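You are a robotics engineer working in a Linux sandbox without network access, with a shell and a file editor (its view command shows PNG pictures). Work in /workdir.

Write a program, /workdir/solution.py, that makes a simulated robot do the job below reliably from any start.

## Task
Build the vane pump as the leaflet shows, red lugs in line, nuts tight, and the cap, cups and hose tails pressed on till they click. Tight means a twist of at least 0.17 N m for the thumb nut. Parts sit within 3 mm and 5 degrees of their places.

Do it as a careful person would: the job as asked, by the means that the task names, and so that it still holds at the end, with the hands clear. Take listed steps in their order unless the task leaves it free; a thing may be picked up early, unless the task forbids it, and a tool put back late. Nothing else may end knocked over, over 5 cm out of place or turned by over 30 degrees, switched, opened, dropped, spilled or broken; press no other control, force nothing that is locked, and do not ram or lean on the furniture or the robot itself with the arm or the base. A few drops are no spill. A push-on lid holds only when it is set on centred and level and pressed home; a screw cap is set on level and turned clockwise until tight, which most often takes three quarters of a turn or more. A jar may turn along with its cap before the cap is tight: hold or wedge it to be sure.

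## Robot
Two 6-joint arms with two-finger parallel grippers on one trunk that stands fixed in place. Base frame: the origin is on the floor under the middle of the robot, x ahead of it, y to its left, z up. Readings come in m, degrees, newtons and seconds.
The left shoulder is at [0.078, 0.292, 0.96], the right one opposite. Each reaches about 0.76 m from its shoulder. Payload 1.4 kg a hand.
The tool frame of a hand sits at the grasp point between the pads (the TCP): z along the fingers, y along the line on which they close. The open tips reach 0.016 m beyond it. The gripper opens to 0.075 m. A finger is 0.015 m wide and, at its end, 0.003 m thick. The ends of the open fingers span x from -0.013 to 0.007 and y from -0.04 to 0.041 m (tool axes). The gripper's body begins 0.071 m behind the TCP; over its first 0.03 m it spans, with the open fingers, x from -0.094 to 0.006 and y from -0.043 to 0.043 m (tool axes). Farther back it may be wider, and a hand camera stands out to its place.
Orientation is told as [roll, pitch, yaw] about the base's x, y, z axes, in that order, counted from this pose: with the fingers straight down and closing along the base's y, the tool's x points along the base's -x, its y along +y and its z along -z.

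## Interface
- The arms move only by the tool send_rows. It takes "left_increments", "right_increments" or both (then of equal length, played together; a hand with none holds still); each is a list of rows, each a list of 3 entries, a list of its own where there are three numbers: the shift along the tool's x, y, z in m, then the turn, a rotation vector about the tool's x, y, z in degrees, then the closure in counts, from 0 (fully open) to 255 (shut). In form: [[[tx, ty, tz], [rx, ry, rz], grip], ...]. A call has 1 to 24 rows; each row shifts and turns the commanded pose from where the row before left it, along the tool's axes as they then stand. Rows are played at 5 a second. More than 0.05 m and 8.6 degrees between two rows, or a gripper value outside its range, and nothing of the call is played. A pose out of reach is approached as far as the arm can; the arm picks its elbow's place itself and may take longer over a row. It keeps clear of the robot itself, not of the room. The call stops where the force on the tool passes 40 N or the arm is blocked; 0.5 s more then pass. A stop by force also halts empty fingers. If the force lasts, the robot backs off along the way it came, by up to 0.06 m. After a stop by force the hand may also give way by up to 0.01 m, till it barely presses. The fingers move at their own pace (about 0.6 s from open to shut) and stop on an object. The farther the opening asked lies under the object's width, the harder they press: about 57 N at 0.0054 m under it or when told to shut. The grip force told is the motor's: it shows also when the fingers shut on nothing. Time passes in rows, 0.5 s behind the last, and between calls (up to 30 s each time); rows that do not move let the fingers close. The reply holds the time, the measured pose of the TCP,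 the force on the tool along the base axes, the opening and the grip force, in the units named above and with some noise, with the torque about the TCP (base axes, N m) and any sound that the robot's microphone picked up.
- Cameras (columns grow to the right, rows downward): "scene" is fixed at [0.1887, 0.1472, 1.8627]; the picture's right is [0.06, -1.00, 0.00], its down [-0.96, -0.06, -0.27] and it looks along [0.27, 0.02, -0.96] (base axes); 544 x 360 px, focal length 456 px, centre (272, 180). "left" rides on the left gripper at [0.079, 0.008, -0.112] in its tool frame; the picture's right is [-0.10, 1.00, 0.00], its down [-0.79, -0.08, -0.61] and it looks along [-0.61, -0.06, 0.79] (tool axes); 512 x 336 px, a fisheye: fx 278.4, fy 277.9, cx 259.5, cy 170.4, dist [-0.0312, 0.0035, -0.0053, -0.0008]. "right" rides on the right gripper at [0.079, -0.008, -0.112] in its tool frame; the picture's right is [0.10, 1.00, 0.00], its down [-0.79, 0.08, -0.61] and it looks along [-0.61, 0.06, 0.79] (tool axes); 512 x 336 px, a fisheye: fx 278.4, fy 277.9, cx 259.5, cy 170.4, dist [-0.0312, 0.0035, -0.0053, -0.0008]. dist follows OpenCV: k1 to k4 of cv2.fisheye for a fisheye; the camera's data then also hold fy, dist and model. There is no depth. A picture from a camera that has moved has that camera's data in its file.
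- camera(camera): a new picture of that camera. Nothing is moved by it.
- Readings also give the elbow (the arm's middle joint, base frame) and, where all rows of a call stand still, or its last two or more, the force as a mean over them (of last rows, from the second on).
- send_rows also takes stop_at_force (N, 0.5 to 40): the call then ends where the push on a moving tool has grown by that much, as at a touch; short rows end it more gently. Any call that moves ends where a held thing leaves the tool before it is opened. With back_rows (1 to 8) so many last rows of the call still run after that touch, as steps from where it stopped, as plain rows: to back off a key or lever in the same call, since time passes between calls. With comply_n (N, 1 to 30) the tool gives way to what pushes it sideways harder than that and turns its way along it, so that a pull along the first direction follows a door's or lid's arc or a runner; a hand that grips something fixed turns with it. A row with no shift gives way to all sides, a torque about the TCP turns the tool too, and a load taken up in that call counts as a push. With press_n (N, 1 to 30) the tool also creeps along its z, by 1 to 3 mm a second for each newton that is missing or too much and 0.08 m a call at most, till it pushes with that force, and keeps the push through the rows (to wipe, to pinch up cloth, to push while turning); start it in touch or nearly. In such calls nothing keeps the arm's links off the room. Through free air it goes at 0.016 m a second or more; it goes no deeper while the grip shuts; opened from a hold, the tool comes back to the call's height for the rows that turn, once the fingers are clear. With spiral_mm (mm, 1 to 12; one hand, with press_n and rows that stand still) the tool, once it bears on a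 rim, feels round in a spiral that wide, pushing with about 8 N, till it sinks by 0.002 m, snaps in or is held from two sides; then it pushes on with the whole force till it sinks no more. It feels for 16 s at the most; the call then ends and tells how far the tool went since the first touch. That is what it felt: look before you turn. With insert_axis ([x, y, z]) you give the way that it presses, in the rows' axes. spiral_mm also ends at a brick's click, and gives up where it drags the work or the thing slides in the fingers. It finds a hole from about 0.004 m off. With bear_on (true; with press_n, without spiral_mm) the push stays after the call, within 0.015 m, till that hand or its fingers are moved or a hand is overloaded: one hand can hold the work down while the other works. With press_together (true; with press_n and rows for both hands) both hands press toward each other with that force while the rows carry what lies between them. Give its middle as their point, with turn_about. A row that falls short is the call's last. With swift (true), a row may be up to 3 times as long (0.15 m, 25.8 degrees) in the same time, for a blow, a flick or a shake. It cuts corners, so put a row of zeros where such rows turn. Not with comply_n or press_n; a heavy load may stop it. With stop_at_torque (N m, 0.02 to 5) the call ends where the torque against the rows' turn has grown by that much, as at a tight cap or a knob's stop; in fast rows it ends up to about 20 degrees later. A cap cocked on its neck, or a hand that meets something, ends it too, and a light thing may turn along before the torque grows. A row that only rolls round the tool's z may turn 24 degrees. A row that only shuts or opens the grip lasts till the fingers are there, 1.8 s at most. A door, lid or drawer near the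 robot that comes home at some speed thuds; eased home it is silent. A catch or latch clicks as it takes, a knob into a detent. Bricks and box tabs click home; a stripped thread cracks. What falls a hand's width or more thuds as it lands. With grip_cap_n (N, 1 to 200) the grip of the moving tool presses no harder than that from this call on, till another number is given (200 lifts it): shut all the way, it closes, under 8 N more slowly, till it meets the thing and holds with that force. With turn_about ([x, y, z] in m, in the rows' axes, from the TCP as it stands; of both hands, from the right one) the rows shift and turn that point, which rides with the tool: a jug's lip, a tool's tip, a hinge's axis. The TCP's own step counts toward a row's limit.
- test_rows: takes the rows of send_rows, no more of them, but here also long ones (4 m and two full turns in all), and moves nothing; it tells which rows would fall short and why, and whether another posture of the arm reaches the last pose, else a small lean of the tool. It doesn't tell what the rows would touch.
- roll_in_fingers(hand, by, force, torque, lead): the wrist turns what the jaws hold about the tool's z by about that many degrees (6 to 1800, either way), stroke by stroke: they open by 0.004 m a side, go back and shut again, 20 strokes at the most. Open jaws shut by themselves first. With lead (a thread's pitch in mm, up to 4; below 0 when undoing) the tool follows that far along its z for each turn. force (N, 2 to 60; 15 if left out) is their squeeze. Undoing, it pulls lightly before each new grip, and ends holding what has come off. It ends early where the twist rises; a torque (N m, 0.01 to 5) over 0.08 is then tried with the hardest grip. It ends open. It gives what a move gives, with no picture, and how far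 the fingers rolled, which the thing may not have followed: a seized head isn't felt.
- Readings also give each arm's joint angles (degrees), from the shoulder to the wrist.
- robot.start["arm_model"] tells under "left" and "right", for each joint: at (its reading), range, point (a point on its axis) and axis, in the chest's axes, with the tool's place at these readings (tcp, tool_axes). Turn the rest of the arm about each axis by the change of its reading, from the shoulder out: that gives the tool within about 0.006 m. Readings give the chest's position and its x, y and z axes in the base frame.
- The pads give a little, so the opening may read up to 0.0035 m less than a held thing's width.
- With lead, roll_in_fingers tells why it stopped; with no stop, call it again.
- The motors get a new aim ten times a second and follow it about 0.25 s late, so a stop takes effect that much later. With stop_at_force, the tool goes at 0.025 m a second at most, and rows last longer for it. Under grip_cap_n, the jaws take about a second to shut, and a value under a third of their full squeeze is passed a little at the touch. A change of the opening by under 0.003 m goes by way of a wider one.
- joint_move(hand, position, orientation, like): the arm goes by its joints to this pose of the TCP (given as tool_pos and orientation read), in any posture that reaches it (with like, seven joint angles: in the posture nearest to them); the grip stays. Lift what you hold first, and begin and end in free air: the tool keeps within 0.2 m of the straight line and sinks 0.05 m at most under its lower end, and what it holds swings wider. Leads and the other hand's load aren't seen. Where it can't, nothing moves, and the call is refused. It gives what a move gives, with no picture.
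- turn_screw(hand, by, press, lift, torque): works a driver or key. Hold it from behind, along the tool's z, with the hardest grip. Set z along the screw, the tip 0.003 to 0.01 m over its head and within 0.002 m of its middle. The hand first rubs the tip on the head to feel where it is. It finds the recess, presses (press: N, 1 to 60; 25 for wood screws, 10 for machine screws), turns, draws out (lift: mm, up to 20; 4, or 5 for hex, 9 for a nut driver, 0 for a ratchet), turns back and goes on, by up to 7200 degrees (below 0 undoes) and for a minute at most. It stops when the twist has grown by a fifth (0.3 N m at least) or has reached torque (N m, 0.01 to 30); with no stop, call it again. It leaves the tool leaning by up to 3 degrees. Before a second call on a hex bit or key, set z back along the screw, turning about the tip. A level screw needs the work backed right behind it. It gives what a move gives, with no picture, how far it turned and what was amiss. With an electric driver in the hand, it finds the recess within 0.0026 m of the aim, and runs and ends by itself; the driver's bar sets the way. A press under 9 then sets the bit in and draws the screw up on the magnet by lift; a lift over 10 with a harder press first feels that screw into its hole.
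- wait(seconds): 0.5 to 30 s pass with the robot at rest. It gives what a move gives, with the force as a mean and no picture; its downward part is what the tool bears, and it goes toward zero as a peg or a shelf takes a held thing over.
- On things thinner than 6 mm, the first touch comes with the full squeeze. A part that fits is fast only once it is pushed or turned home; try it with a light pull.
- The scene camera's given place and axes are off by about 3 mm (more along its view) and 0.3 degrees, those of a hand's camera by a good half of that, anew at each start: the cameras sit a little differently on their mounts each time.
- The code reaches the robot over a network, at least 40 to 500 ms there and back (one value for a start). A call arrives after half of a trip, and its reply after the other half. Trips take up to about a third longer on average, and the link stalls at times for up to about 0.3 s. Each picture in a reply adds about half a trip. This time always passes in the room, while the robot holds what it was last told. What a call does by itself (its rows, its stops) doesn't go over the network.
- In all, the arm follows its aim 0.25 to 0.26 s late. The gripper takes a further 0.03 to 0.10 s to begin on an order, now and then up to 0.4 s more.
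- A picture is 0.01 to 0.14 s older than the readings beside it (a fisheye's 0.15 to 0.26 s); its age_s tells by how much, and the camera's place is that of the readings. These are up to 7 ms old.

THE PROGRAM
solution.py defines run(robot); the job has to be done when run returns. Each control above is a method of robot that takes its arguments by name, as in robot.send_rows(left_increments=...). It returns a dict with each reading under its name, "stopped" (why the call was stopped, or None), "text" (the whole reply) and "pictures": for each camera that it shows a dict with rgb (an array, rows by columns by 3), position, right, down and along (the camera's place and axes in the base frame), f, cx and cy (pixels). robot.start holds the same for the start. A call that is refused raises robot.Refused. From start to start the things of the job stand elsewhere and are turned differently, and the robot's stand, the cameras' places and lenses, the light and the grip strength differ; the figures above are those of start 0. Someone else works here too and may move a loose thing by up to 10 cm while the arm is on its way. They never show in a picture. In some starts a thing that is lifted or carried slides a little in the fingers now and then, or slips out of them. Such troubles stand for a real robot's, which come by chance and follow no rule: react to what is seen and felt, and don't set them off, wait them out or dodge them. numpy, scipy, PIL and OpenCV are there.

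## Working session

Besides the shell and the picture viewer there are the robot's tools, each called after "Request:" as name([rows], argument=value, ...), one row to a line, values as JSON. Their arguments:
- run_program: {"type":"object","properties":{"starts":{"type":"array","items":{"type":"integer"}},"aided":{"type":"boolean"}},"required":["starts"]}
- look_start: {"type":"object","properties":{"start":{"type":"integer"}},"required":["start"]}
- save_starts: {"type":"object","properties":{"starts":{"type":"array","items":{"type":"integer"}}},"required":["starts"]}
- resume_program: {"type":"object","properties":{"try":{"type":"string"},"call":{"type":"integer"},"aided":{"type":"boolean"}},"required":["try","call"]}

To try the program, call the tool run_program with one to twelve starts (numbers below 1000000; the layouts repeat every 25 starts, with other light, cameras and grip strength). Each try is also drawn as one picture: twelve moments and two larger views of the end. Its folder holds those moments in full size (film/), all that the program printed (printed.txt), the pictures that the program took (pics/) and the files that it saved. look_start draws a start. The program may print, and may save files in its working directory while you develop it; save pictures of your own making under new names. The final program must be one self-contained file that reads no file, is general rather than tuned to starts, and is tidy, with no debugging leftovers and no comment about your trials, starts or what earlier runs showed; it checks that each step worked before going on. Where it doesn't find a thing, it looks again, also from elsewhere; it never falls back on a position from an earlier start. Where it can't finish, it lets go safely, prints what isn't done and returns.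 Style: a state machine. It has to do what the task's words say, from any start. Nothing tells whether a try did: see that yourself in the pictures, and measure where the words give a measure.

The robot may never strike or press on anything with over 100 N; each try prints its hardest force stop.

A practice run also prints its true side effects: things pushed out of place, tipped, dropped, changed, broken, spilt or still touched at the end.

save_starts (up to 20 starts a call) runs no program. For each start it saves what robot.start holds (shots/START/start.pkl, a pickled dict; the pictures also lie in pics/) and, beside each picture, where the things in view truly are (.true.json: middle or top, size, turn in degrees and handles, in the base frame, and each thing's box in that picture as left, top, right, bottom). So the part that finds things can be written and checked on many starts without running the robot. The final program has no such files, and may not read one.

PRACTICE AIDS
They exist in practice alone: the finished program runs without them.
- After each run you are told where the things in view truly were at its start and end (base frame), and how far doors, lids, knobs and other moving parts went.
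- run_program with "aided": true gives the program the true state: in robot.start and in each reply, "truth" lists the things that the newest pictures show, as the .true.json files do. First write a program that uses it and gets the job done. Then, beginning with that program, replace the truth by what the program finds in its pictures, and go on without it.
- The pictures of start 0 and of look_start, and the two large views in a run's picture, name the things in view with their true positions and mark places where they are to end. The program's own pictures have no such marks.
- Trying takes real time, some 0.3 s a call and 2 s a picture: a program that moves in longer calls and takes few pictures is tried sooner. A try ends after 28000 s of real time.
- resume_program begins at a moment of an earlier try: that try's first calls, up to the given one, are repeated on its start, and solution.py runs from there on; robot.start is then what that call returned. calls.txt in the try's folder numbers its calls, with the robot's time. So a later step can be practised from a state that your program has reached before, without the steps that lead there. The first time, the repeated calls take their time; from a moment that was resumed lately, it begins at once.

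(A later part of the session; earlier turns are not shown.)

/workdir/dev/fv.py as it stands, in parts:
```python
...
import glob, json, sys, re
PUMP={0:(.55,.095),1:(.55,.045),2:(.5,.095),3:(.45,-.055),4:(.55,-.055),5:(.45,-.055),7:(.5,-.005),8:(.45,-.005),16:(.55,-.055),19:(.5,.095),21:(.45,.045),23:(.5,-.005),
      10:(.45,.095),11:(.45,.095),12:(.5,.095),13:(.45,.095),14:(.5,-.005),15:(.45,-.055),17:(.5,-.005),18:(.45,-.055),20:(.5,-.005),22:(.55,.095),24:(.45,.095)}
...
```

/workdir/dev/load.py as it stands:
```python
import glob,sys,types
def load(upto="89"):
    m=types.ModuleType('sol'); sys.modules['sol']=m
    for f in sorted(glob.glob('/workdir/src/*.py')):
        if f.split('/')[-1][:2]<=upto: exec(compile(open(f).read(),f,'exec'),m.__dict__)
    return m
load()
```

Request:
run_program(starts=[301,304,305,306,309,311,312,315,316,318,320,322])

```text
start 301: the program ran to its end; ended at 1853 s after 826 calls; force stops 0; side effects: none; picture: runs/069_start301/film.png
truly, at the start (base frame, m): slotted rotor middle [0.558, 0.374, 0.755], turned 88.0 degrees; cylinder ring middle [0.593, 0.244, 0.755], turned 16.0 degrees; end plate middle [0.8, 0.329, 0.75], turned 80.0 degrees; carbon vane middle [0.44, 0.424, 0.763], turned -19.0 degrees; carbon vane middle [0.429, 0.394, 0.763], turned -19.0 degrees; carbon vane middle [0.419, 0.364, 0.763], turned -19.0 degrees; carbon vane middle [0.408, 0.334, 0.763], turned -19.0 degrees; ball bearing middle [0.555, -0.12, 0.744], turned -76.0 degrees; felt filter middle [0.391, 0.062, 0.753], turned 162.0 degrees; felt filter middle [0.586, -0.205, 0.753], turned -99.0 degrees; thumb nut middle [0.387, -0.236, 0.752], turned 112.0 degrees; thumb nut middle [0.395, 0.12, 0.752], turned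 -80.0 degrees; thumb nut middle [0.392, -0.308, 0.752], turned 161.0 degrees; blue hose tail middle [0.558, -0.352, 0.761], turned 70.0 degrees; red hose tail middle [0.447, 0.084, 0.761], turned 15.0 degrees; bearing cap middle [0.363, -0.009, 0.757], turned 7.0 degrees
truly, at the end (base frame, m): cylinder ring middle [0.547, 0.045, 0.807], turned -90.0 degrees; end plate middle [0.547, 0.045, 0.832], turned -90.0 degrees; thumb nut middle [0.53, 0.081, 0.842], turned 98.0 degrees; thumb nut middle [0.592, 0.045, 0.842], turned -62.0 degrees; thumb nut middle [0.53, 0.009, 0.842], turned -174.0 degrees; blue hose tail middle [0.513, 0.133, 0.768], turned 87.0 degrees; red hose tail middle [0.513, -0.043, 0.768], turned 28.0 degrees; bearing cap middle [0.547, 0.046, 0.848], turned 52.0 degrees; filter cup middle [0.565, 0.133, 0.785], turned -24.0 degrees; filter cup middle [0.565, -0.043, 0.785], turned -84.0 degrees; vane rack middle [0.424, 0.382, 0.748], turned -110.0 degrees; knurled nut middle [0.447, 0.545, 0.75], turned -90.0 degrees; parts board middle [0.467, -0.21, 0.753], turned -90.0 degrees; knurled nut middle [0.512, 0.545, 0.75], turned -90.0 degrees; spacer collar middle [0.447, 0.61, 0.747], turned -44.0 degrees; spacer collar middle [0.512, 0.61, 0.747], turned 25.0 degrees
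Fitted 20 of 20 parts
Nuts tightened with 0.36, 0.37, 0.35 N m

start 304: the program ran to its end; ended at 2000 s after 953 calls; force stops 0; side effects: none; picture: runs/069_start304/film.png
truly, at the start (base frame, m): slotted rotor middle [0.355, 0.185, 0.755], turned -174.0 degrees; cylinder ring middle [0.639, 0.183, 0.755], turned -111.0 degrees; end plate middle [0.668, 0.337, 0.75], turned 171.0 degrees; carbon vane middle [0.466, 0.271, 0.763], turned 17.0 degrees; carbon vane middle [0.475, 0.241, 0.763], turned 17.0 degrees; carbon vane middle [0.485, 0.21, 0.763], turned 17.0 degrees; carbon vane middle [0.494, 0.18, 0.763], turned 17.0 degrees; dowel pin middle [0.595, -0.195, 0.754], turned -24.0 degrees; dowel pin middle [0.429, -0.139, 0.754], turned 84.0 degrees; ball bearing middle [0.35, -0.341, 0.744], turned 58.0 degrees; felt filter middle [0.62, -0.394, 0.753], turned -137.0 degrees; felt filter middle [0.703, -0.12, 0.753], turned -61.0 degrees; thumb nut middle [0.365, -0.273, 0.752], turned -146.0 degrees; thumb nut middle [0.402, -0.186, 0.752], turned -33.0 degrees; thumb nut middle [0.705, -0.347, 0.752], turned 47.0 degrees; blue hose tail middle [0.498, -0.474, 0.75], turned 5.0 degrees
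truly, at the end (base frame, m): cylinder ring middle [0.547, -0.055, 0.807], turned -90.0 degrees; end plate middle [0.547, -0.055, 0.832], turned -90.0 degrees; felt filter middle [0.564, 0.033, 0.785], turned -132.0 degrees; thumb nut middle [0.53, -0.019, 0.842], turned -140.0 degrees; thumb nut middle [0.592, -0.055, 0.842], turned -41.0 degrees; thumb nut middle [0.53, -0.091, 0.842], turned 79.0 degrees; blue hose tail middle [0.513, 0.033, 0.768], turned -163.0 degrees; red hose tail middle [0.513, -0.143, 0.768], turned -3.0 degrees; bearing cap middle [0.547, -0.055, 0.848], turned -142.0 degrees; filter cup middle [0.565, -0.143, 0.785], turned -3.0 degrees; filter cup middle [0.565, 0.033, 0.785], turned 147.0 degrees; knurled nut middle [0.447, 0.445, 0.75], turned -90.0 degrees; parts board middle [0.49, -0.324, 0.753], turned -86.0 degrees; knurled nut middle [0.512, 0.445, 0.75], turned -90.0 degrees; vane rack middle [0.479, 0.224, 0.748], turned -73.0 degrees; spacer collar middle [0.512, 0.51, 0.747], turned 25.0 degrees
A vane is being drawn in: its slot shows a gap of 7 mm
Fitted 20 of 20 parts
Nuts tightened with 0.34, 0.52, 0.45 N m

start 305: the program ran to its end; ended at 1569 s after 722 calls; force stops 0; side effects: none; picture: runs/069_start305/film.png
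truly, at the start (base frame, m): slotted rotor middle [0.299, 0.064, 0.755], turned -105.0 degrees; cylinder ring middle [0.491, 0.142, 0.755], turned -99.0 degrees; end plate middle [0.595, 0.335, 0.75], turned -143.0 degrees; carbon vane middle [0.343, 0.32, 0.763], turned -22.0 degrees; carbon vane middle [0.331, 0.29, 0.763], turned -22.0 degrees; carbon vane middle [0.319, 0.26, 0.763], turned -22.0 degrees; carbon vane middle [0.307, 0.231, 0.763], turned -22.0 degrees; dowel pin middle [0.538, -0.015, 0.754], turned 62.0 degrees; ball bearing middle [0.271, -0.083, 0.744], turned -142.0 degrees; felt filter middle [0.703, -0.307, 0.753], turned -127.0 degrees; felt filter middle [0.463, -0.256, 0.753], turned 45.0 degrees; thumb nut middle [0.443, -0.453, 0.752], turned -176.0 degrees; thumb nut middle [0.587, -0.166, 0.752], turned 61.0 degrees; thumb nut middle [0.375, -0.379, 0.769], turned 37.0 degrees; blue hose tail middle [0.597, -0.25, 0.761], turned 99.0 degrees; red hose tail middle [0.536, -0.45, 0.761], turned 75.0 degrees
truly, at the end (base frame, m): cylinder ring middle [0.447, -0.055, 0.807], turned -90.0 degrees; end plate middle [0.447, -0.055, 0.832], turned -90.0 degrees; felt filter middle [0.464, -0.143, 0.785], turned -83.0 degrees; felt filter middle [0.465, 0.033, 0.785], turned 105.0 degrees; thumb nut middle [0.43, -0.019, 0.842], turned -121.0 degrees; thumb nut middle [0.43, -0.091, 0.842], turned 82.0 degrees; thumb nut middle [0.492, -0.055, 0.842], turned 63.0 degrees; blue hose tail middle [0.413, 0.033, 0.768], turned 72.0 degrees; red hose tail middle [0.413, -0.143, 0.768], turned 118.0 degrees; bearing cap middle [0.447, -0.055, 0.848], turned 86.0 degrees; filter cup middle [0.465, 0.033, 0.785], turned -3.0 degrees;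 filter cup middle [0.465, -0.143, 0.785], turned 112.0 degrees; parts board middle [0.365, -0.303, 0.753], turned -78.0 degrees; vane rack middle [0.327, 0.275, 0.748], turned -113.0 degrees; guide roller middle [0.482, 0.445, 0.76], turned -90.0 degrees; guide roller middle [0.542, 0.445, 0.76], turned -90.0 degrees
Fitted 20 of 20 parts
Nuts tightened with 0.38, 0.34, 0.43 N m

start 306: the program ran to its end; ended at 1725 s after 762 calls; force stops 0; side effects: none; picture: runs/069_start306/film.png
truly, at the start (base frame, m): slotted rotor middle [0.573, 0.425, 0.755], turned 15.0 degrees; cylinder ring middle [0.598, 0.294, 0.755], turned -99.0 degrees; end plate middle [0.339, 0.367, 0.75], turned -29.0 degrees; carbon vane middle [0.454, 0.419, 0.763], turned -6.0 degrees; carbon vane middle [0.451, 0.387, 0.763], turned -6.0 degrees; carbon vane middle [0.448, 0.355, 0.763], turned -6.0 degrees; carbon vane middle [0.445, 0.324, 0.763], turned -6.0 degrees; dowel pin middle [0.384, -0.015, 0.754], turned -88.0 degrees; dowel pin middle [0.429, -0.066, 0.754], turned 88.0 degrees; ball bearing middle [0.715, -0.25, 0.744], turned 84.0 degrees; felt filter middle [0.437, 0.079, 0.753], turned -46.0 degrees; felt filter middle [0.346, -0.33, 0.753], turned 43.0 degrees; thumb nut middle [0.358, -0.162, 0.752], turned 130.0 degrees; thumb nut middle [0.367, -0.256, 0.752], turned -41.0 degrees; thumb nut middle [0.465, -0.36, 0.752], turned -170.0 degrees; blue hose tail middle [0.654, -0.064, 0.761], turned -161.0 degrees
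truly, at the end (base frame, m): cylinder ring middle [0.547, 0.046, 0.807], turned -90.0 degrees; end plate middle [0.547, 0.045, 0.832], turned -90.0 degrees; thumb nut middle [0.53, 0.081, 0.842], turned 165.0 degrees; thumb nut middle [0.53, 0.009, 0.842], turned 6.0 degrees; thumb nut middle [0.592, 0.045, 0.842], turned -135.0 degrees; blue hose tail middle [0.513, 0.133, 0.768], turned -162.0 degrees; red hose tail middle [0.513, -0.043, 0.768], turned -131.0 degrees; bearing cap middle [0.547, 0.045, 0.848], turned 116.0 degrees; filter cup middle [0.565, 0.133, 0.785], turned 91.0 degrees; filter cup middle [0.565, -0.043, 0.785], turned -166.0 degrees; vane rack middle [0.449, 0.371, 0.748], turned -96.0 degrees; parts board middle [0.467, -0.21, 0.753], turned -90.0 degrees; knurled nut middle [0.512, 0.545, 0.75], turned -90.0 degrees; spacer collar middle [0.447, 0.61, 0.747], turned -44.0 degrees; spacer collar middle [0.512, 0.61, 0.747], turned 25.0 degrees; spacer collar middle [0.447, 0.67, 0.747], turned -67.0 degrees
Fitted 20 of 20 parts
Nuts tightened with 0.33, 0.31, 0.30 N m

start 309: the program ran to its end; ended at 1519 s after 728 calls; force stops 0; side effects: none; picture: runs/069_start309/film.png
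truly, at the start (base frame, m): slotted rotor middle [0.282, 0.24, 0.755], turned 1.0 degrees; cylinder ring middle [0.609, 0.381, 0.755], turned -125.0 degrees; end plate middle [0.251, 0.387, 0.75], turned 167.0 degrees; carbon vane middle [0.495, 0.424, 0.763], turned -9.0 degrees; carbon vane middle [0.49, 0.392, 0.763], turned -9.0 degrees; carbon vane middle [0.485, 0.361, 0.763], turned -9.0 degrees; carbon vane middle [0.48, 0.329, 0.763], turned -9.0 degrees; dowel pin middle [0.278, -0.307, 0.754], turned -72.0 degrees; dowel pin middle [0.482, -0.249, 0.754], turned 40.0 degrees; ball bearing middle [0.291, 0.03, 0.744], turned -56.0 degrees; felt filter middle [0.249, -0.074, 0.753], turned 69.0 degrees; felt filter middle [0.563, -0.128, 0.753], turned -25.0 degrees; thumb nut middle [0.349, 0.064, 0.752], turned -39.0 degrees; thumb nut middle [0.612, -0.138, 0.752], turned 75.0 degrees; thumb nut middle [0.593, -0.229, 0.752], turned 145.0 degrees; blue hose tail middle [0.599, -0.337, 0.761], turned -89.0 degrees
truly, at the end (base frame, m): cylinder ring middle [0.447, 0.046, 0.807], turned -90.0 degrees; end plate middle [0.447, 0.046, 0.832], turned -90.0 degrees; thumb nut middle [0.492, 0.045, 0.842], turned -34.0 degrees; thumb nut middle [0.43, 0.009, 0.842], turned 101.0 degrees; thumb nut middle [0.43, 0.081, 0.842], turned 167.0 degrees; blue hose tail middle [0.413, 0.133, 0.768], turned -74.0 degrees; red hose tail middle [0.413, -0.043, 0.768], turned 156.0 degrees; bearing cap middle [0.447, 0.046, 0.848], turned 178.0 degrees; filter cup middle [0.465, 0.133, 0.785], turned 0.0 degrees; filter cup middle [0.465, -0.043, 0.785], turned 84.0 degrees; knurled nut middle [0.347, 0.545, 0.75], turned -90.0 degrees; parts board middle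 [0.367, -0.21, 0.753], turned -90.0 degrees; vane rack middle [0.486, 0.378, 0.748], turned -99.0 degrees; knurled nut middle [0.412, 0.545, 0.75], turned -90.0 degrees; spacer collar middle [0.347, 0.61, 0.747], turned -44.0 degrees; guide roller middle [0.482, 0.545, 0.76], turned -90.0 degrees
Fitted 20 of 20 parts
Nuts tightened with 0.40, 0.34, 0.34 N m

start 311: the program ran to its end; ended at 1663 s after 736 calls; force stops 0; side effects: none; picture: runs/069_start311/film.png
truly, at the start (base frame, m): slotted rotor middle [0.256, 0.422, 0.755], turned -79.0 degrees; cylinder ring middle [0.452, 0.308, 0.755], turned -86.0 degrees; end plate middle [0.489, 0.494, 0.75], turned 107.0 degrees; carbon vane middle [0.357, 0.441, 0.763], turned -17.0 degrees; carbon vane middle [0.348, 0.411, 0.763], turned -17.0 degrees; carbon vane middle [0.338, 0.38, 0.763], turned -17.0 degrees; carbon vane middle [0.329, 0.349, 0.763], turned -17.0 degrees; dowel pin middle [0.311, 0.086, 0.754], turned -81.0 degrees; dowel pin middle [0.223, -0.071, 0.754], turned -8.0 degrees; ball bearing middle [0.59, -0.249, 0.744], turned 24.0 degrees; felt filter middle [0.272, -0.063, 0.753], turned 79.0 degrees; felt filter middle [0.6, 0.066, 0.753], turned 25.0 degrees; thumb nut middle [0.323, 0.013, 0.752], turned -62.0 degrees; thumb nut middle [0.483, -0.111, 0.752], turned -64.0 degrees; thumb nut middle [0.61, -0.154, 0.752], turned -52.0 degrees; blue hose tail middle [0.328, 0.141, 0.761], turned -82.0 degrees
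truly, at the end (base frame, m): cylinder ring middle [0.447, 0.096, 0.807], turned -90.0 degrees; end plate middle [0.447, 0.095, 0.832], turned -90.0 degrees; thumb nut middle [0.492, 0.095, 0.842], turned -30.0 degrees; thumb nut middle [0.43, 0.131, 0.842], turned -49.0 degrees; thumb nut middle [0.43, 0.059, 0.842], turned -6.0 degrees; blue hose tail middle [0.413, 0.183, 0.768], turned -79.0 degrees; red hose tail middle [0.413, 0.007, 0.768], turned -92.0 degrees; bearing cap middle [0.447, 0.095, 0.848], turned 48.0 degrees; filter cup middle [0.465, 0.183, 0.785], turned 159.0 degrees; filter cup middle [0.465, 0.007, 0.785], turned -158.0 degrees; vane rack middle [0.342, 0.395, 0.748], turned -107.0 degrees; parts board middle [0.367, -0.16, 0.753], turned -90.0 degrees; knurled nut middle [0.347, 0.595, 0.75], turned -90.0 degrees; knurled nut middle [0.412, 0.595, 0.75], turned -90.0 degrees; spacer collar middle [0.347, 0.66, 0.747], turned -44.0 degrees; guide roller middle [0.482, 0.595, 0.76], turned -90.0 degrees
Fitted 20 of 20 parts
Nuts tightened with 0.31, 0.34, 0.32 N m

start 312: the program ran to its end; ended at 1760 s after 754 calls; force stops 0; side effects: none; picture: runs/069_start312/film.png
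truly, at the start (base frame, m): slotted rotor middle [0.365, 0.248, 0.755], turned 78.0 degrees; cylinder ring middle [0.566, 0.304, 0.755], turned 159.0 degrees; end plate middle [0.572, 0.489, 0.75], turned -169.0 degrees; carbon vane middle [0.384, 0.472, 0.763], turned 6.0 degrees; carbon vane middle [0.388, 0.44, 0.763], turned 6.0 degrees; carbon vane middle [0.391, 0.408, 0.763], turned 6.0 degrees; carbon vane middle [0.394, 0.376, 0.763], turned 6.0 degrees; dowel pin middle [0.591, 0.065, 0.754], turned -124.0 degrees; dowel pin middle [0.525, -0.2, 0.754], turned -108.0 degrees; ball bearing middle [0.756, -0.19, 0.744], turned 9.0 degrees; felt filter middle [0.33, -0.215, 0.753], turned 169.0 degrees; felt filter middle [0.62, -0.198, 0.753], turned -54.0 degrees; thumb nut middle [0.367, 0.095, 0.752], turned 8.0 degrees; thumb nut middle [0.551, -0.267, 0.752], turned -11.0 degrees; thumb nut middle [0.33, 0.053, 0.752], turned 80.0 degrees; blue hose tail middle [0.662, -0.267, 0.761], turned 80.0 degrees
truly, at the end (base frame, m): cylinder ring middle [0.497, 0.095, 0.807], turned -90.0 degrees; end plate middle [0.497, 0.095, 0.832], turned -90.0 degrees; thumb nut middle [0.48, 0.131, 0.842], turned 15.0 degrees; thumb nut middle [0.48, 0.059, 0.842], turned 34.0 degrees; thumb nut middle [0.542, 0.095, 0.842], turned 100.0 degrees; blue hose tail middle [0.463, 0.183, 0.768], turned 95.0 degrees; red hose tail middle [0.463, 0.007, 0.768], turned 28.0 degrees; bearing cap middle [0.496, 0.095, 0.848], turned 13.0 degrees; filter cup middle [0.515, 0.183, 0.785], turned -101.0 degrees; filter cup middle [0.515, 0.007, 0.785], turned -131.0 degrees; vane rack middle [0.389, 0.424, 0.748], turned -84.0 degrees; knurled nut middle [0.397, 0.595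, 0.75], turned -90.0 degrees; parts board middle [0.417, -0.16, 0.753], turned -90.0 degrees; knurled nut middle [0.462, 0.595, 0.75], turned -90.0 degrees; spacer collar middle [0.397, 0.66, 0.747], turned -44.0 degrees; guide roller middle [0.532, 0.595, 0.76], turned -90.0 degrees
Fitted 20 of 20 parts
Nuts tightened with 0.40, 0.39, 0.31 N m

start 315: the program ran to its end; ended at 1237 s after 499 calls; force stops 0; side effects: none; picture: runs/069_start315/film.png
truly, at the start (base frame, m): slotted rotor middle [0.666, 0.287, 0.755], turned -81.0 degrees; cylinder ring middle [0.296, 0.011, 0.755], turned -24.0 degrees; end plate middle [0.499, 0.163, 0.75], turned -63.0 degrees; carbon vane middle [0.342, 0.216, 0.763], turned -23.0 degrees; carbon vane middle [0.329, 0.187, 0.763], turned -23.0 degrees; carbon vane middle [0.317, 0.157, 0.763], turned -23.0 degrees; carbon vane middle [0.305, 0.128, 0.763], turned -23.0 degrees; dowel pin middle [0.567, -0.262, 0.754], turned -86.0 degrees; dowel pin middle [0.258, -0.088, 0.754], turned -8.0 degrees; ball bearing middle [0.249, -0.339, 0.744], turned -80.0 degrees; felt filter middle [0.529, -0.35, 0.753], turned 25.0 degrees; felt filter middle [0.518, -0.464, 0.753], turned -55.0 degrees; thumb nut middle [0.581, -0.142, 0.752], turned 65.0 degrees; thumb nut middle [0.601, -0.383, 0.752], turned -139.0 degrees; thumb nut middle [0.445, -0.213, 0.752], turned 102.0 degrees; blue hose tail middle [0.241, -0.276, 0.761], turned 57.0 degrees
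truly, at the end (base frame, m): slotted rotor middle [0.447, -0.055, 0.807], turned 178.0 degrees; cylinder ring middle [0.469, -0.054, 0.83], turned -98.0 degrees; end plate middle [0.499, 0.163, 0.75], turned -63.0 degrees; carbon vane middle [0.342, 0.216, 0.763], turned -23.0 degrees; carbon vane middle [0.329, 0.187, 0.763], turned -23.0 degrees; carbon vane middle [0.317, 0.157, 0.763], turned -23.0 degrees; carbon vane middle [0.305, 0.128, 0.763], turned -23.0 degrees; dowel pin middle [0.472, -0.091, 0.794], turned -69.0 degrees; ball bearing middle [0.249, -0.339, 0.744], turned -80.0 degrees; felt filter middle [0.529, -0.35, 0.753], turned 25.0 degrees; felt filter middle [0.518, -0.464, 0.753], turned -55.0 degrees; thumb nut middle [0.581, -0.142, 0.752], turned 65.0 degrees; thumb nut middle [0.601, -0.383, 0.752], turned -139.0 degrees; thumb nut middle [0.445, -0.213, 0.752], turned 102.0 degrees; blue hose tail middle [0.241, -0.276, 0.761], turned 57.0 degrees; red hose tail middle [0.575, -0.194, 0.761], turned -41.0 degrees
Fitted 3 of 20 parts
Not done: cylinder ring, carbon vane, carbon vane, carbon vane, carbon vane, end plate, thumb nut, thumb nut, thumb nut, ball bearing, bearing cap, felt filter, felt filter, filter cup, filter cup, blue hose tail, red hose tail

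start 316: the program ran to its end; ended at 1839 s after 921 calls; force stops 0; side effects: none; picture: runs/069_start316/film.png
truly, at the start (base frame, m): slotted rotor middle [0.418, 0.094, 0.755], turned 154.0 degrees; cylinder ring middle [0.588, 0.167, 0.755], turned -9.0 degrees; end plate middle [0.577, 0.32, 0.75], turned 25.0 degrees; carbon vane middle [0.353, 0.279, 0.763], turned 16.0 degrees; carbon vane middle [0.362, 0.248, 0.763], turned 16.0 degrees; carbon vane middle [0.371, 0.217, 0.763], turned 16.0 degrees; carbon vane middle [0.379, 0.186, 0.763], turned 16.0 degrees; ball bearing middle [0.677, -0.396, 0.744], turned -91.0 degrees; felt filter middle [0.343, -0.374, 0.753], turned 165.0 degrees; felt filter middle [0.778, -0.425, 0.753], turned -128.0 degrees; thumb nut middle [0.387, -0.292, 0.752], turned -78.0 degrees; thumb nut middle [0.401, -0.053, 0.752], turned 120.0 degrees; thumb nut middle [0.425, -0.243, 0.769], turned -112.0 degrees; blue hose tail middle [0.423, -0.131, 0.761], turned -59.0 degrees; red hose tail middle [0.58, -0.26, 0.761], turned -87.0 degrees; bearing cap middle [0.72, -0.244, 0.757], turned -174.0 degrees
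truly, at the end (base frame, m): cylinder ring middle [0.547, -0.055, 0.807], turned -90.0 degrees; end plate middle [0.547, -0.055, 0.832], turned -91.0 degrees; thumb nut middle [0.592, -0.055, 0.842], turned -59.0 degrees; thumb nut middle [0.53, -0.019, 0.842], turned 92.0 degrees; thumb nut middle [0.53, -0.091, 0.842], turned -92.0 degrees; blue hose tail middle [0.513, 0.033, 0.768], turned -43.0 degrees; red hose tail middle [0.513, -0.143, 0.768], turned -58.0 degrees; bearing cap middle [0.547, -0.055, 0.848], turned -144.0 degrees; filter cup middle [0.565, 0.033, 0.785], turned 122.0 degrees; filter cup middle [0.565, -0.143, 0.785], turned -52.0 degrees; vane rack middle [0.367, 0.232, 0.748], turned -74.0 degrees; knurled nut middle [0.447, 0.445, 0.75], turned -90.0 degrees; parts board middle [0.46, -0.326, 0.753], turned -90.0 degrees; spacer collar middle [0.447, 0.51, 0.747], turned -44.0 degrees; knurled nut middle [0.512, 0.445, 0.75], turned -90.0 degrees; spacer collar middle [0.512, 0.51, 0.747], turned 25.0 degrees
CARRY was interrupted: stopped in row 8 (left hand): the held thing left the tool; the commanded pose is now the measured one
Fitted 20 of 20 parts
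Nuts tightened with 0.36, 0.32, 0.38 N m

start 318: the program ran to its end; ended at 1709 s after 738 calls; force stops 0; side effects: none; picture: runs/069_start318/film.png
truly, at the start (base frame, m): slotted rotor middle [0.273, 0.117, 0.755], turned -138.0 degrees; cylinder ring middle [0.482, 0.154, 0.755], turned -79.0 degrees; end plate middle [0.547, 0.295, 0.75], turned 70.0 degrees; carbon vane middle [0.437, 0.362, 0.763], turned -21.0 degrees; carbon vane middle [0.426, 0.332, 0.763], turned -21.0 degrees; carbon vane middle [0.414, 0.302, 0.763], turned -21.0 degrees; carbon vane middle [0.403, 0.273, 0.763], turned -21.0 degrees; dowel pin middle [0.247, -0.127, 0.754], turned -65.0 degrees; dowel pin middle [0.256, -0.198, 0.754], turned 133.0 degrees; ball bearing middle [0.629, -0.364, 0.744], turned 1.0 degrees; felt filter middle [0.621, -0.05, 0.753], turned 140.0 degrees; felt filter middle [0.604, -0.098, 0.753], turned -22.0 degrees; thumb nut middle [0.254, -0.384, 0.752], turned -12.0 degrees; thumb nut middle [0.394, -0.405, 0.769], turned -66.0 degrees; thumb nut middle [0.596, -0.458, 0.752], turned -22.0 degrees; blue hose tail middle [0.472, -0.486, 0.761], turned -6.0 degrees
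truly, at the end (base frame, m): cylinder ring middle [0.447, -0.055, 0.807], turned -90.0 degrees; end plate middle [0.447, -0.055, 0.832], turned -90.0 degrees; ball bearing middle [0.447, -0.055, 0.841], turned 45.0 degrees; felt filter middle [0.464, -0.143, 0.785], turned 129.0 degrees; felt filter middle [0.464, 0.033, 0.785], turned -69.0 degrees; thumb nut middle [0.43, -0.019, 0.842], turned 31.0 degrees; thumb nut middle [0.43, -0.091, 0.842], turned 5.0 degrees; thumb nut middle [0.492, -0.055, 0.842], turned 24.0 degrees; blue hose tail middle [0.413, 0.033, 0.768], turned 99.0 degrees; red hose tail middle [0.413, -0.143, 0.768], turned 146.0 degrees; bearing cap middle [0.446, -0.055, 0.848], turned 170.0 degrees; filter cup middle [0.465, -0.143, 0.785], turned -20.0 degrees; filter cup middle [0.465, 0.033, 0.785], turned 158.0 degrees; parts board middle [0.367, -0.31, 0.753], turned -90.0 degrees; knurled nut middle [0.347, 0.445, 0.75], turned -90.0 degrees; knurled nut middle [0.412, 0.445, 0.75], turned -90.0 degrees
Fitted 20 of 20 parts
Nuts tightened with 0.30, 0.33, 0.33 N m

start 320: the program ran to its end; ended at 1689 s after 854 calls; force stops 1, the hardest at 40 N; side effects: none; picture: runs/069_start320/film.png
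truly, at the start (base frame, m): slotted rotor middle [0.431, 0.186, 0.755], turned -7.0 degrees; cylinder ring middle [0.543, 0.207, 0.755], turned -90.0 degrees; end plate middle [0.577, 0.399, 0.75], turned 180.0 degrees; carbon vane middle [0.3, 0.327, 0.763], turned 27.0 degrees; carbon vane middle [0.315, 0.299, 0.763], turned 27.0 degrees; carbon vane middle [0.329, 0.27, 0.763], turned 27.0 degrees; carbon vane middle [0.344, 0.242, 0.763], turned 27.0 degrees; dowel pin middle [0.538, -0.241, 0.754], turned -80.0 degrees; dowel pin middle [0.278, -0.314, 0.754], turned -105.0 degrees; ball bearing middle [0.32, -0.028, 0.744], turned 12.0 degrees; felt filter middle [0.651, -0.152, 0.753], turned 162.0 degrees; felt filter middle [0.351, 0.025, 0.753], turned -24.0 degrees; thumb nut middle [0.53, -0.197, 0.752], turned -54.0 degrees; thumb nut middle [0.432, -0.227, 0.769], turned 24.0 degrees; thumb nut middle [0.293, -0.148, 0.752], turned -117.0 degrees; blue hose tail middle [0.657, -0.071, 0.761], turned 95.0 degrees
truly, at the end (base frame, m): cylinder ring middle [0.497, -0.005, 0.807], turned -90.0 degrees; end plate middle [0.497, -0.005, 0.832], turned -90.0 degrees; felt filter middle [0.514, 0.083, 0.785], turned -48.0 degrees; thumb nut middle [0.542, -0.005, 0.842], turned -47.0 degrees; thumb nut middle [0.48, 0.031, 0.842], turned 50.0 degrees; thumb nut middle [0.48, -0.041, 0.842], turned -119.0 degrees; blue hose tail middle [0.463, 0.083, 0.768], turned 80.0 degrees; red hose tail middle [0.463, -0.093, 0.768], turned -107.0 degrees; bearing cap middle [0.497, -0.005, 0.848], turned 123.0 degrees; filter cup middle [0.515, 0.083, 0.785], turned 162.0 degrees; filter cup middle [0.515, -0.093, 0.785], turned -20.0 degrees; vane rack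 middle [0.321, 0.286, 0.748], turned -63.0 degrees; parts board middle [0.409, -0.287, 0.753], turned -100.0 degrees; guide roller middle [0.532, 0.495, 0.76], turned -90.0 degrees; guide roller middle [0.592, 0.495, 0.76], turned -90.0 degrees
APPROACH was interrupted: stopped in row 2 (right hand): the force on the tool passed its limit at 40 N (the readings are from after the stop); the commanded pose is now the measured one
Fitted 20 of 20 parts
Nuts tightened with 0.33, 0.32, 0.33 N m

start 322: the program ran to its end; ended at 1736 s after 805 calls; force stops 0; side effects: none; picture: runs/069_start322/film.png
truly, at the start (base frame, m): slotted rotor middle [0.417, 0.218, 0.755], turned -109.0 degrees; cylinder ring middle [0.576, 0.307, 0.755], turned -89.0 degrees; end plate middle [0.668, 0.485, 0.75], turned -29.0 degrees; carbon vane middle [0.472, 0.486, 0.763], turned -24.0 degrees; carbon vane middle [0.459, 0.456, 0.763], turned -24.0 degrees; carbon vane middle [0.445, 0.427, 0.763], turned -24.0 degrees; carbon vane middle [0.432, 0.398, 0.763], turned -24.0 degrees; dowel pin middle [0.641, -0.168, 0.754], turned 90.0 degrees; ball bearing middle [0.349, 0.023, 0.744], turned -103.0 degrees; felt filter middle [0.696, 0.086, 0.753], turned -85.0 degrees; felt filter middle [0.705, -0.279, 0.753], turned 173.0 degrees; thumb nut middle [0.678, 0.019, 0.752], turned -132.0 degrees; thumb nut middle [0.46, -0.293, 0.752], turned -65.0 degrees; thumb nut middle [0.395, -0.051, 0.752], turned 95.0 degrees; blue hose tail middle [0.358, 0.071, 0.761], turned 123.0 degrees; red hose tail middle [0.427, 0.021, 0.761], turned 145.0 degrees
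truly, at the end (base frame, m): cylinder ring middle [0.547, 0.095, 0.807], turned -90.0 degrees; end plate middle [0.547, 0.095, 0.832], turned -90.0 degrees; thumb nut middle [0.53, 0.059, 0.842], turned -118.0 degrees; thumb nut middle [0.53, 0.131, 0.842], turned -19.0 degrees; thumb nut middle [0.592, 0.095, 0.842], turned 125.0 degrees; blue hose tail middle [0.513, 0.183, 0.768], turned 138.0 degrees; red hose tail middle [0.513, 0.007, 0.768], turned 167.0 degrees; bearing cap middle [0.546, 0.095, 0.848], turned -115.0 degrees; filter cup middle [0.565, 0.007, 0.785], turned 75.0 degrees; filter cup middle [0.565, 0.183, 0.785], turned -62.0 degrees; vane rack middle [0.452, 0.441, 0.748], turned -114.0 degrees; knurled nut middle [0.447, 0.595, 0.75], turned -90.0 degrees; parts board middle [0.467, -0.16, 0.753], turned -90.0 degrees; knurled nut middle [0.512, 0.595, 0.75], turned -90.0 degrees; spacer collar middle [0.447, 0.66, 0.747], turned -44.0 degrees
Fitted 20 of 20 parts
Nuts tightened with 0.42, 0.32, 0.31 N m
```

```bash
cd /workdir; ls runs/069_start315 runs/069_start315/film; ls runs/069_start315/pics | grep png | tr '\n' ' '; head -c 1500 runs/069_start315/calls.txt; sed -i 's/PUMP={0:/PUMP={6:(.55,.045),9:(.45,.045),0:/' dev/fv.py; cd dev; (python fv.py 069 > /tmp/fv.log 2>&1 &)
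```

```text
runs/069_start315:
calls.txt
film
film.png
pics
printed.txt
solution.py

runs/069_start315/film:
00_0s.png
01_41s.png
02_99s.png
03_140s.png
04_176s.png
05_254s.png
06_318s.png
07_465s.png
08_581s.png
09_903s.png
10_1073s.png
11_1237s.png
000_left.png 000_right.png 000_scene.png 005_left.png 007_left.png 009_left.png 012_left.png 014_left.png 016_left.png 020_right.png 023_right.png 025_right.png 027_right.png 030_right.png 032_right.png 035_right.png 037_right.png 040_right.png 045_left.png 048_left.png 050_left.png 054_right.png 058_right.png 063_right.png 065_right.png 078_right.png 083_right.png 087_right.png 091_right.png 093_right.png 103_right.png 108_left.png 114_left.png 119_left.png 122_left.png 135_left.png 141_right.png 144_right.png 149_right.png 152_right.png 196_right.png 199_right.png 210_right.png 214_right.png 225_right.png 228_right.png 239_right.png 244_right.png 246_right.png 248_right.png 250_right.png 252_right.png 254_right.png 257_left.png 259_left.png 262_left.png 264_left.png 266_left.png 268_left.png 272_right.png 274_right.png 276_right.png 279_left.png 281_left.png 284_left.png 288_right.png 290_right.png 301_right.png 305_right.png 307_right.png 309_right.png 311_right.png 313_right.png 316_right.png 319_left.png 321_left.png 323_left.png 325_left.png 327_left.png 329_left.png 333_right.png 335_right.png 337_right.png 340_left.png 342_left.png 344_left.png 348_left.png 350_left.png 352_left.png 354_left.png 356_left.png 358_left.png 361_right.png 363_right.png 365_right.png 367_right.png 369_right.png 371_right.png 374_right.png 376_right.png 378_right.png 381_left.png 383_left.png 385_left.png 389_left.png 391_left.png 393_left.png 395_left.png 397_left.png 399_left.png 402_right.png 404_right.png 406_right.png 408_right.png 410_right.png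 412_right.png 415_right.png 417_right.png 419_right.png 422_left.png 424_left.png 426_left.png 430_left.png 432_left.png 434_left.png 436_left.png 438_left.png 440_left.png 443_right.png 445_right.png 447_right.png 449_right.png 451_right.png 453_right.png 456_right.png 458_right.png 460_right.png 463_left.png 465_left.png 467_left.png 471_left.png 473_left.png 475_left.png 477_left.png 479_left.png 481_left.png 484_right.png 486_right.png 488_right.png 490_right.png 492_right.png 494_right.png 497_right.png 499_right.png 501_right.png 504_left.png 506_left.png 508_left.png 511_left.png 514_left.png 516_left.png 518_left.png 520_left.png 522_left.png 525_right.png 527_right.png 529_right.png 531_right.png 533_right.png 535_right.png 537_right.png 539_right.png 541_right.png 545_left.png 547_left.png 549_left.png 1 2.2 s send_rows
2 3.9 s send_rows
3 6.7 s send_rows
4 6.7 s camera
5 9.1 s send_rows
6 9.1 s camera
7 11.0 s send_rows
8 11.0 s camera
9 13.5 s send_rows
10 13.6 s camera
11 15.4 s send_rows
12 15.5 s camera
13 17.7 s send_rows
14 17.8 s camera
15 19.0 s send_rows
16 22.0 s send_rows
17 22.1 s camera
18 24.3 s send_rows
19 24.4 s camera
20 26.2 s send_rows
21 26.3 s camera
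22 28.6 s send_rows
23 28.6 s camera
24 30.7 s send_rows
25 31.0 s camera
26 33.0 s send_rows
27 33.1 s camera
28 40.5 s send_rows
29 40.6 s camera
30 44.4 s send_rows
31 44.5 s camera
32 48.3 s send_rows
33 48.4 s camera
34 49.4 s send_rows
35 54.0 s send_rows
36 58.0 s send_rows
37 58.0 s camera
38 61.7 s send_rows
39 61.8 s camera
40 65.4 s send_rows
41 65.5 s camera
42 98.9 s send_rows
43 102.9 s send_rows
44 103.0 s camera
45 104.5 s send_rows
46 106.0 s send_rows
47 106.1 s camera
48 107.0 s send_rows
49 108.0 s send_rows
50 110.0 s send_rows
51 110.1 s camera
52 115.4 s send_rows
53 115.5 s camera
54 117.8 s send_rows
55 119.0 s send_rows
56 120.1 s send_rows
57 121.9 s send_rows
58 123.5 s send_rows
59 125.1 s send_rows
60 127.3 s send_rows
61 128.1 s send_rows
62 129.1 s send_rows
63 131.3 s send_rows
64 131.4 s camera
65 132.9 s joint_move
66 133.7 s send_rows
67 136.9 s send_rows
68 136.9 s camera
69 138.5 s send_rows
70 140.3 s send_rows
71 140.4 s camera
72 141.4 s send_rows
73 142.4 s send_rows
74 144.5 s send_rows
75 144.5 s camera
76 147.5 s send_rows
77 147.7 s camera
78 149.8 s send_rows
```

View /workdir/runs/069_start315/film.png

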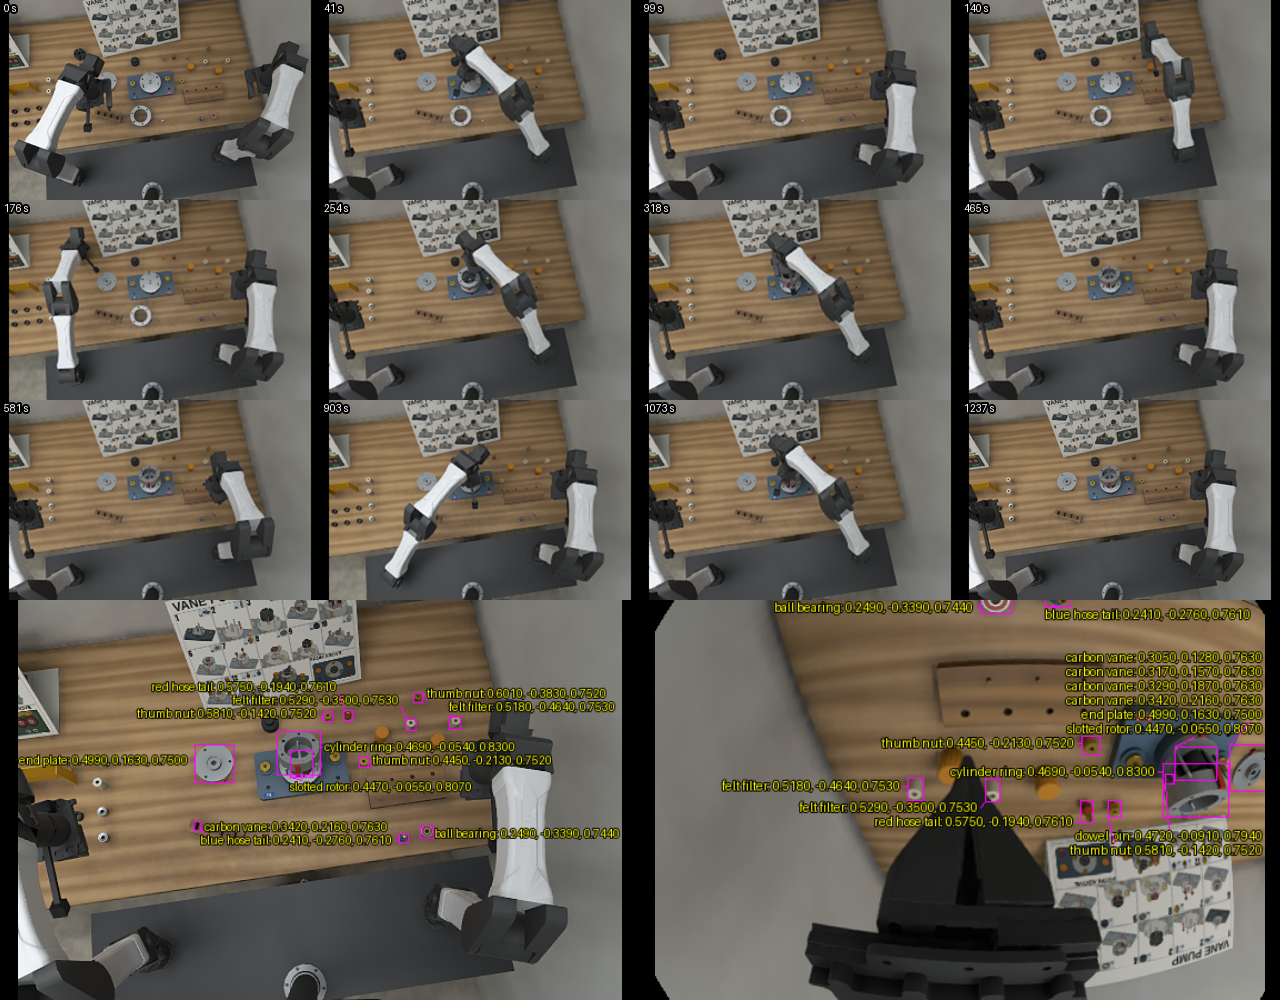

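```bash
cd /workdir && python - <<'E'
import cv2, numpy as np, glob
d='runs/069_start315/pics/'
ims=[]
for n in (141,144,149,152,196,199,210,214,225,228,239,272,274,276,279,281,284,288,290,301):
    f=glob.glob(d+'%03d_*.png'%n)[0]; im=cv2.imread(f)
    im=im[0:260,90:430]; im=cv2.resize(im,(384,294),interpolation=cv2.INTER_CUBIC); cv2.putText(im,f[len(d):],(4,16),0,.5,(0,255,255),1); ims.append(im)
cv2.imwrite('v/b.png',np.vstack([np.hstack(ims[i:i+4]) for i in range(0,20,4)]))
E
sed -n 120,275p runs/069_start315/calls.txt | awk '{printf "%s:%s:%s ", $1,$2,substr($4,1,3)}'; cat src/35_seats.py
```

```text
120:217.2:sen 121:217.2:cam 122:218.5:sen 123:219.3:sen 124:220.3:sen 125:222.4:sen 126:222.4:cam 127:226.7:sen 128:226.8:cam 129:229.1:sen 130:230.3:sen 131:231.5:sen 132:233.3:sen 133:234.9:sen 134:236.3:sen 135:237.9:sen 136:240.1:sen 137:242.3:sen 138:244.6:sen 139:246.3:sen 140:247.9:sen 141:249.5:sen 142:251.9:sen 143:254.1:sen 144:256.1:sen 145:257.3:sen 146:258.5:sen 147:260.3:sen 148:261.9:sen 149:264.3:sen 150:266.7:sen 151:268.9:sen 152:271.1:sen 153:273.4:sen 154:276.3:sen 155:278.5:sen 156:280.7:sen 157:282.9:sen 158:285.7:sen 159:287.9:sen 160:290.1:sen 161:292.3:sen 162:295.1:sen 163:297.3:sen 164:298.1:sen 165:299.1:sen 166:301.3:sen 167:301.4:cam 168:308.5:joi 169:310.3:sen 170:310.4:cam 171:318.2:sen 172:320.1:sen 173:321.8:sen 174:323.6:sen 175:325.5:sen 176:327.3:sen 177:329.3:sen 178:330.9:sen 179:333.1:sen 180:333.2:cam 181:340.1:joi 182:342.3:sen 183:342.4:cam 184:349.8:sen 185:351.7:sen 186:353.5:sen 187:355.3:sen 188:357.1:sen 189:358.9:sen 190:360.9:sen 191:362.5:sen 192:364.7:sen 193:364.8:cam 194:371.8:joi 195:373.4:sen 196:373.4:cam 197:380.9:sen 198:382.6:sen 199:384.6:sen 200:386.4:sen 201:388.2:sen 202:390.1:sen 203:392.1:sen 204:393.8:sen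 205:396.0:sen 206:396.1:cam 207:405.5:joi 208:406.3:sen 209:409.1:sen 210:409.1:cam 211:411.4:sen 212:411.4:cam 213:413.3:sen 214:413.3:cam 215:415.6:sen 216:415.6:cam 217:417.7:sen 218:417.8:cam 219:419.8:sen 220:419.9:cam 221:421.2:sen 222:424.0:sen 223:424.1:cam 224:426.3:sen 225:426.4:cam 226:428.2:sen 227:428.3:cam 228:430.8:sen 229:430.8:cam 230:432.7:sen 231:432.8:cam 232:435.0:sen 233:435.1:cam 234:465.2:sen 235:468.7:sen 236:468.8:cam 237:472.1:sen 238:472.2:cam 239:475.6:sen 240:475.6:cam 241:480.4:sen 242:484.1:sen 243:484.1:cam 244:487.3:sen 245:487.4:cam 246:490.3:sen 247:490.4:cam 248:524.1:sen 249:527.5:sen 250:527.5:cam 251:535.2:sen 252:535.3:cam 253:542.8:sen 254:544.6:sen 255:546.4:sen 256:548.2:sen 257:550.0:sen 258:551.8:sen 259:553.8:sen 260:555.5:sen 261:557.7:sen 262:557.8:cam 263:566.0:joi 264:566.9:sen 265:570.0:sen 266:570.1:cam 267:572.3:sen 268:572.4:cam 269:574.2:sen 270:574.3:cam 271:576.5:sen 272:576.6:cam 273:578.8:sen 274:578.9:cam 275:581.1:sen 

# ---------------------------------------------------------------- the steps of the leaflet

class Seat:
    """A part's place on the pump and the way into it.

    On its way down the part has to find an opening at each of the heights in mouths; a peg goes into a hole, any
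    other part over a post. It lands short mm beside the opening, tilted about a pivot with one of the headings in lows
    as its lowest side, is drawn on with drag times its downward push, and may be wiggled about the upright by twist
    degrees. Where the fingers cannot follow, it glides the last drop mm. Then it lies loose, or a thread or a click
    holds it. Before all that it hovers so many mm over the first opening."""

    def __init__(self, kind, place, mouths, tilt, short, drop, peg=False, hold=None, twist=0, pivots=None, lows=None,
                 drag=0.7, hover=18):
        self.kind, self.place, self.tilt, self.short, self.drop, self.drag = kind, place, tilt, short, drop, drag
        self.mouths = [mouth - place[2, 3] / MM for mouth in mouths]
        self.hover = self.mouths[0] + hover
        self.peg, self.hold, self.twist, self.pivots, self.lows = peg, hold, twist, pivots or [place[:2, 3] / MM], lows


LID = HOUSING + 30
ROTOR_SEAT = Seat(ROTOR, at(SHAFT_X, 0, HOUSING), [SHAFT_TOP], 6, 4, 12, twist=5)
SEATS = [
    *(Seat(DOWEL, at(*hole, 39.4), [HOUSING], 8, 4, 6, peg=True) for hole in DOWELS),
    ROTOR_SEAT,
    Seat(RING, at(0, 0, HOUSING), [STUD_TOP], 6, 3, 20, twist=3, pivots=STUDS, lows=[0, 120, 240]),
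    *(Seat(VANE, at(SHAFT_X, 0, HOUSING, a) @ at(19.8, 0, 0), [LID], 8, 3, 20, peg=True, twist=2, lows=[a + 125, a - 125],
           hover=31) for a in (0, 90, 180, 270)),
    Seat(PLATE, at(0, 0, LID), [SHAFT_TOP], 5, 3, 5, twist=3, pivots=[(SHAFT_X, 0)]),
    *(Seat(NUT, at(*stud, LID + 8), [STUD_TOP], 8, 2.5, 5, hold="thread") for stud in STUDS),
    Seat(BEARING, at(SHAFT_X, 0, LID + 15), [SHAFT_TOP], 6, 4, 6),
    Seat(CAP, at(SHAFT_X, 0, LID + 8), [LID + 19.7], 6, 4, 0, hold="click"),
    *(Seat(FILTER, at(POST_X, y, POST_SEAT + 1.7), [POST_TOP], 8, 3.5, 8, drag=1.0) for y in (WING, -WING)),
    *(Seat(CUP, at(POST_X, y, 23.4), [POST_SEAT + 27.2, POST_SEAT], 4, 2, 0, hold="click") for y in (WING, -WING)),
    Seat(BLUE_TAIL, at(PORT_X, WING, 5.4), [DECK], 8, 4.5, 2, peg=True, hold="click"),
    Seat(RED_TAIL, at(PORT_X, -WING, 5.4), [DECK], 8, 4.5, 2, peg=True, hold="click"),
]
```

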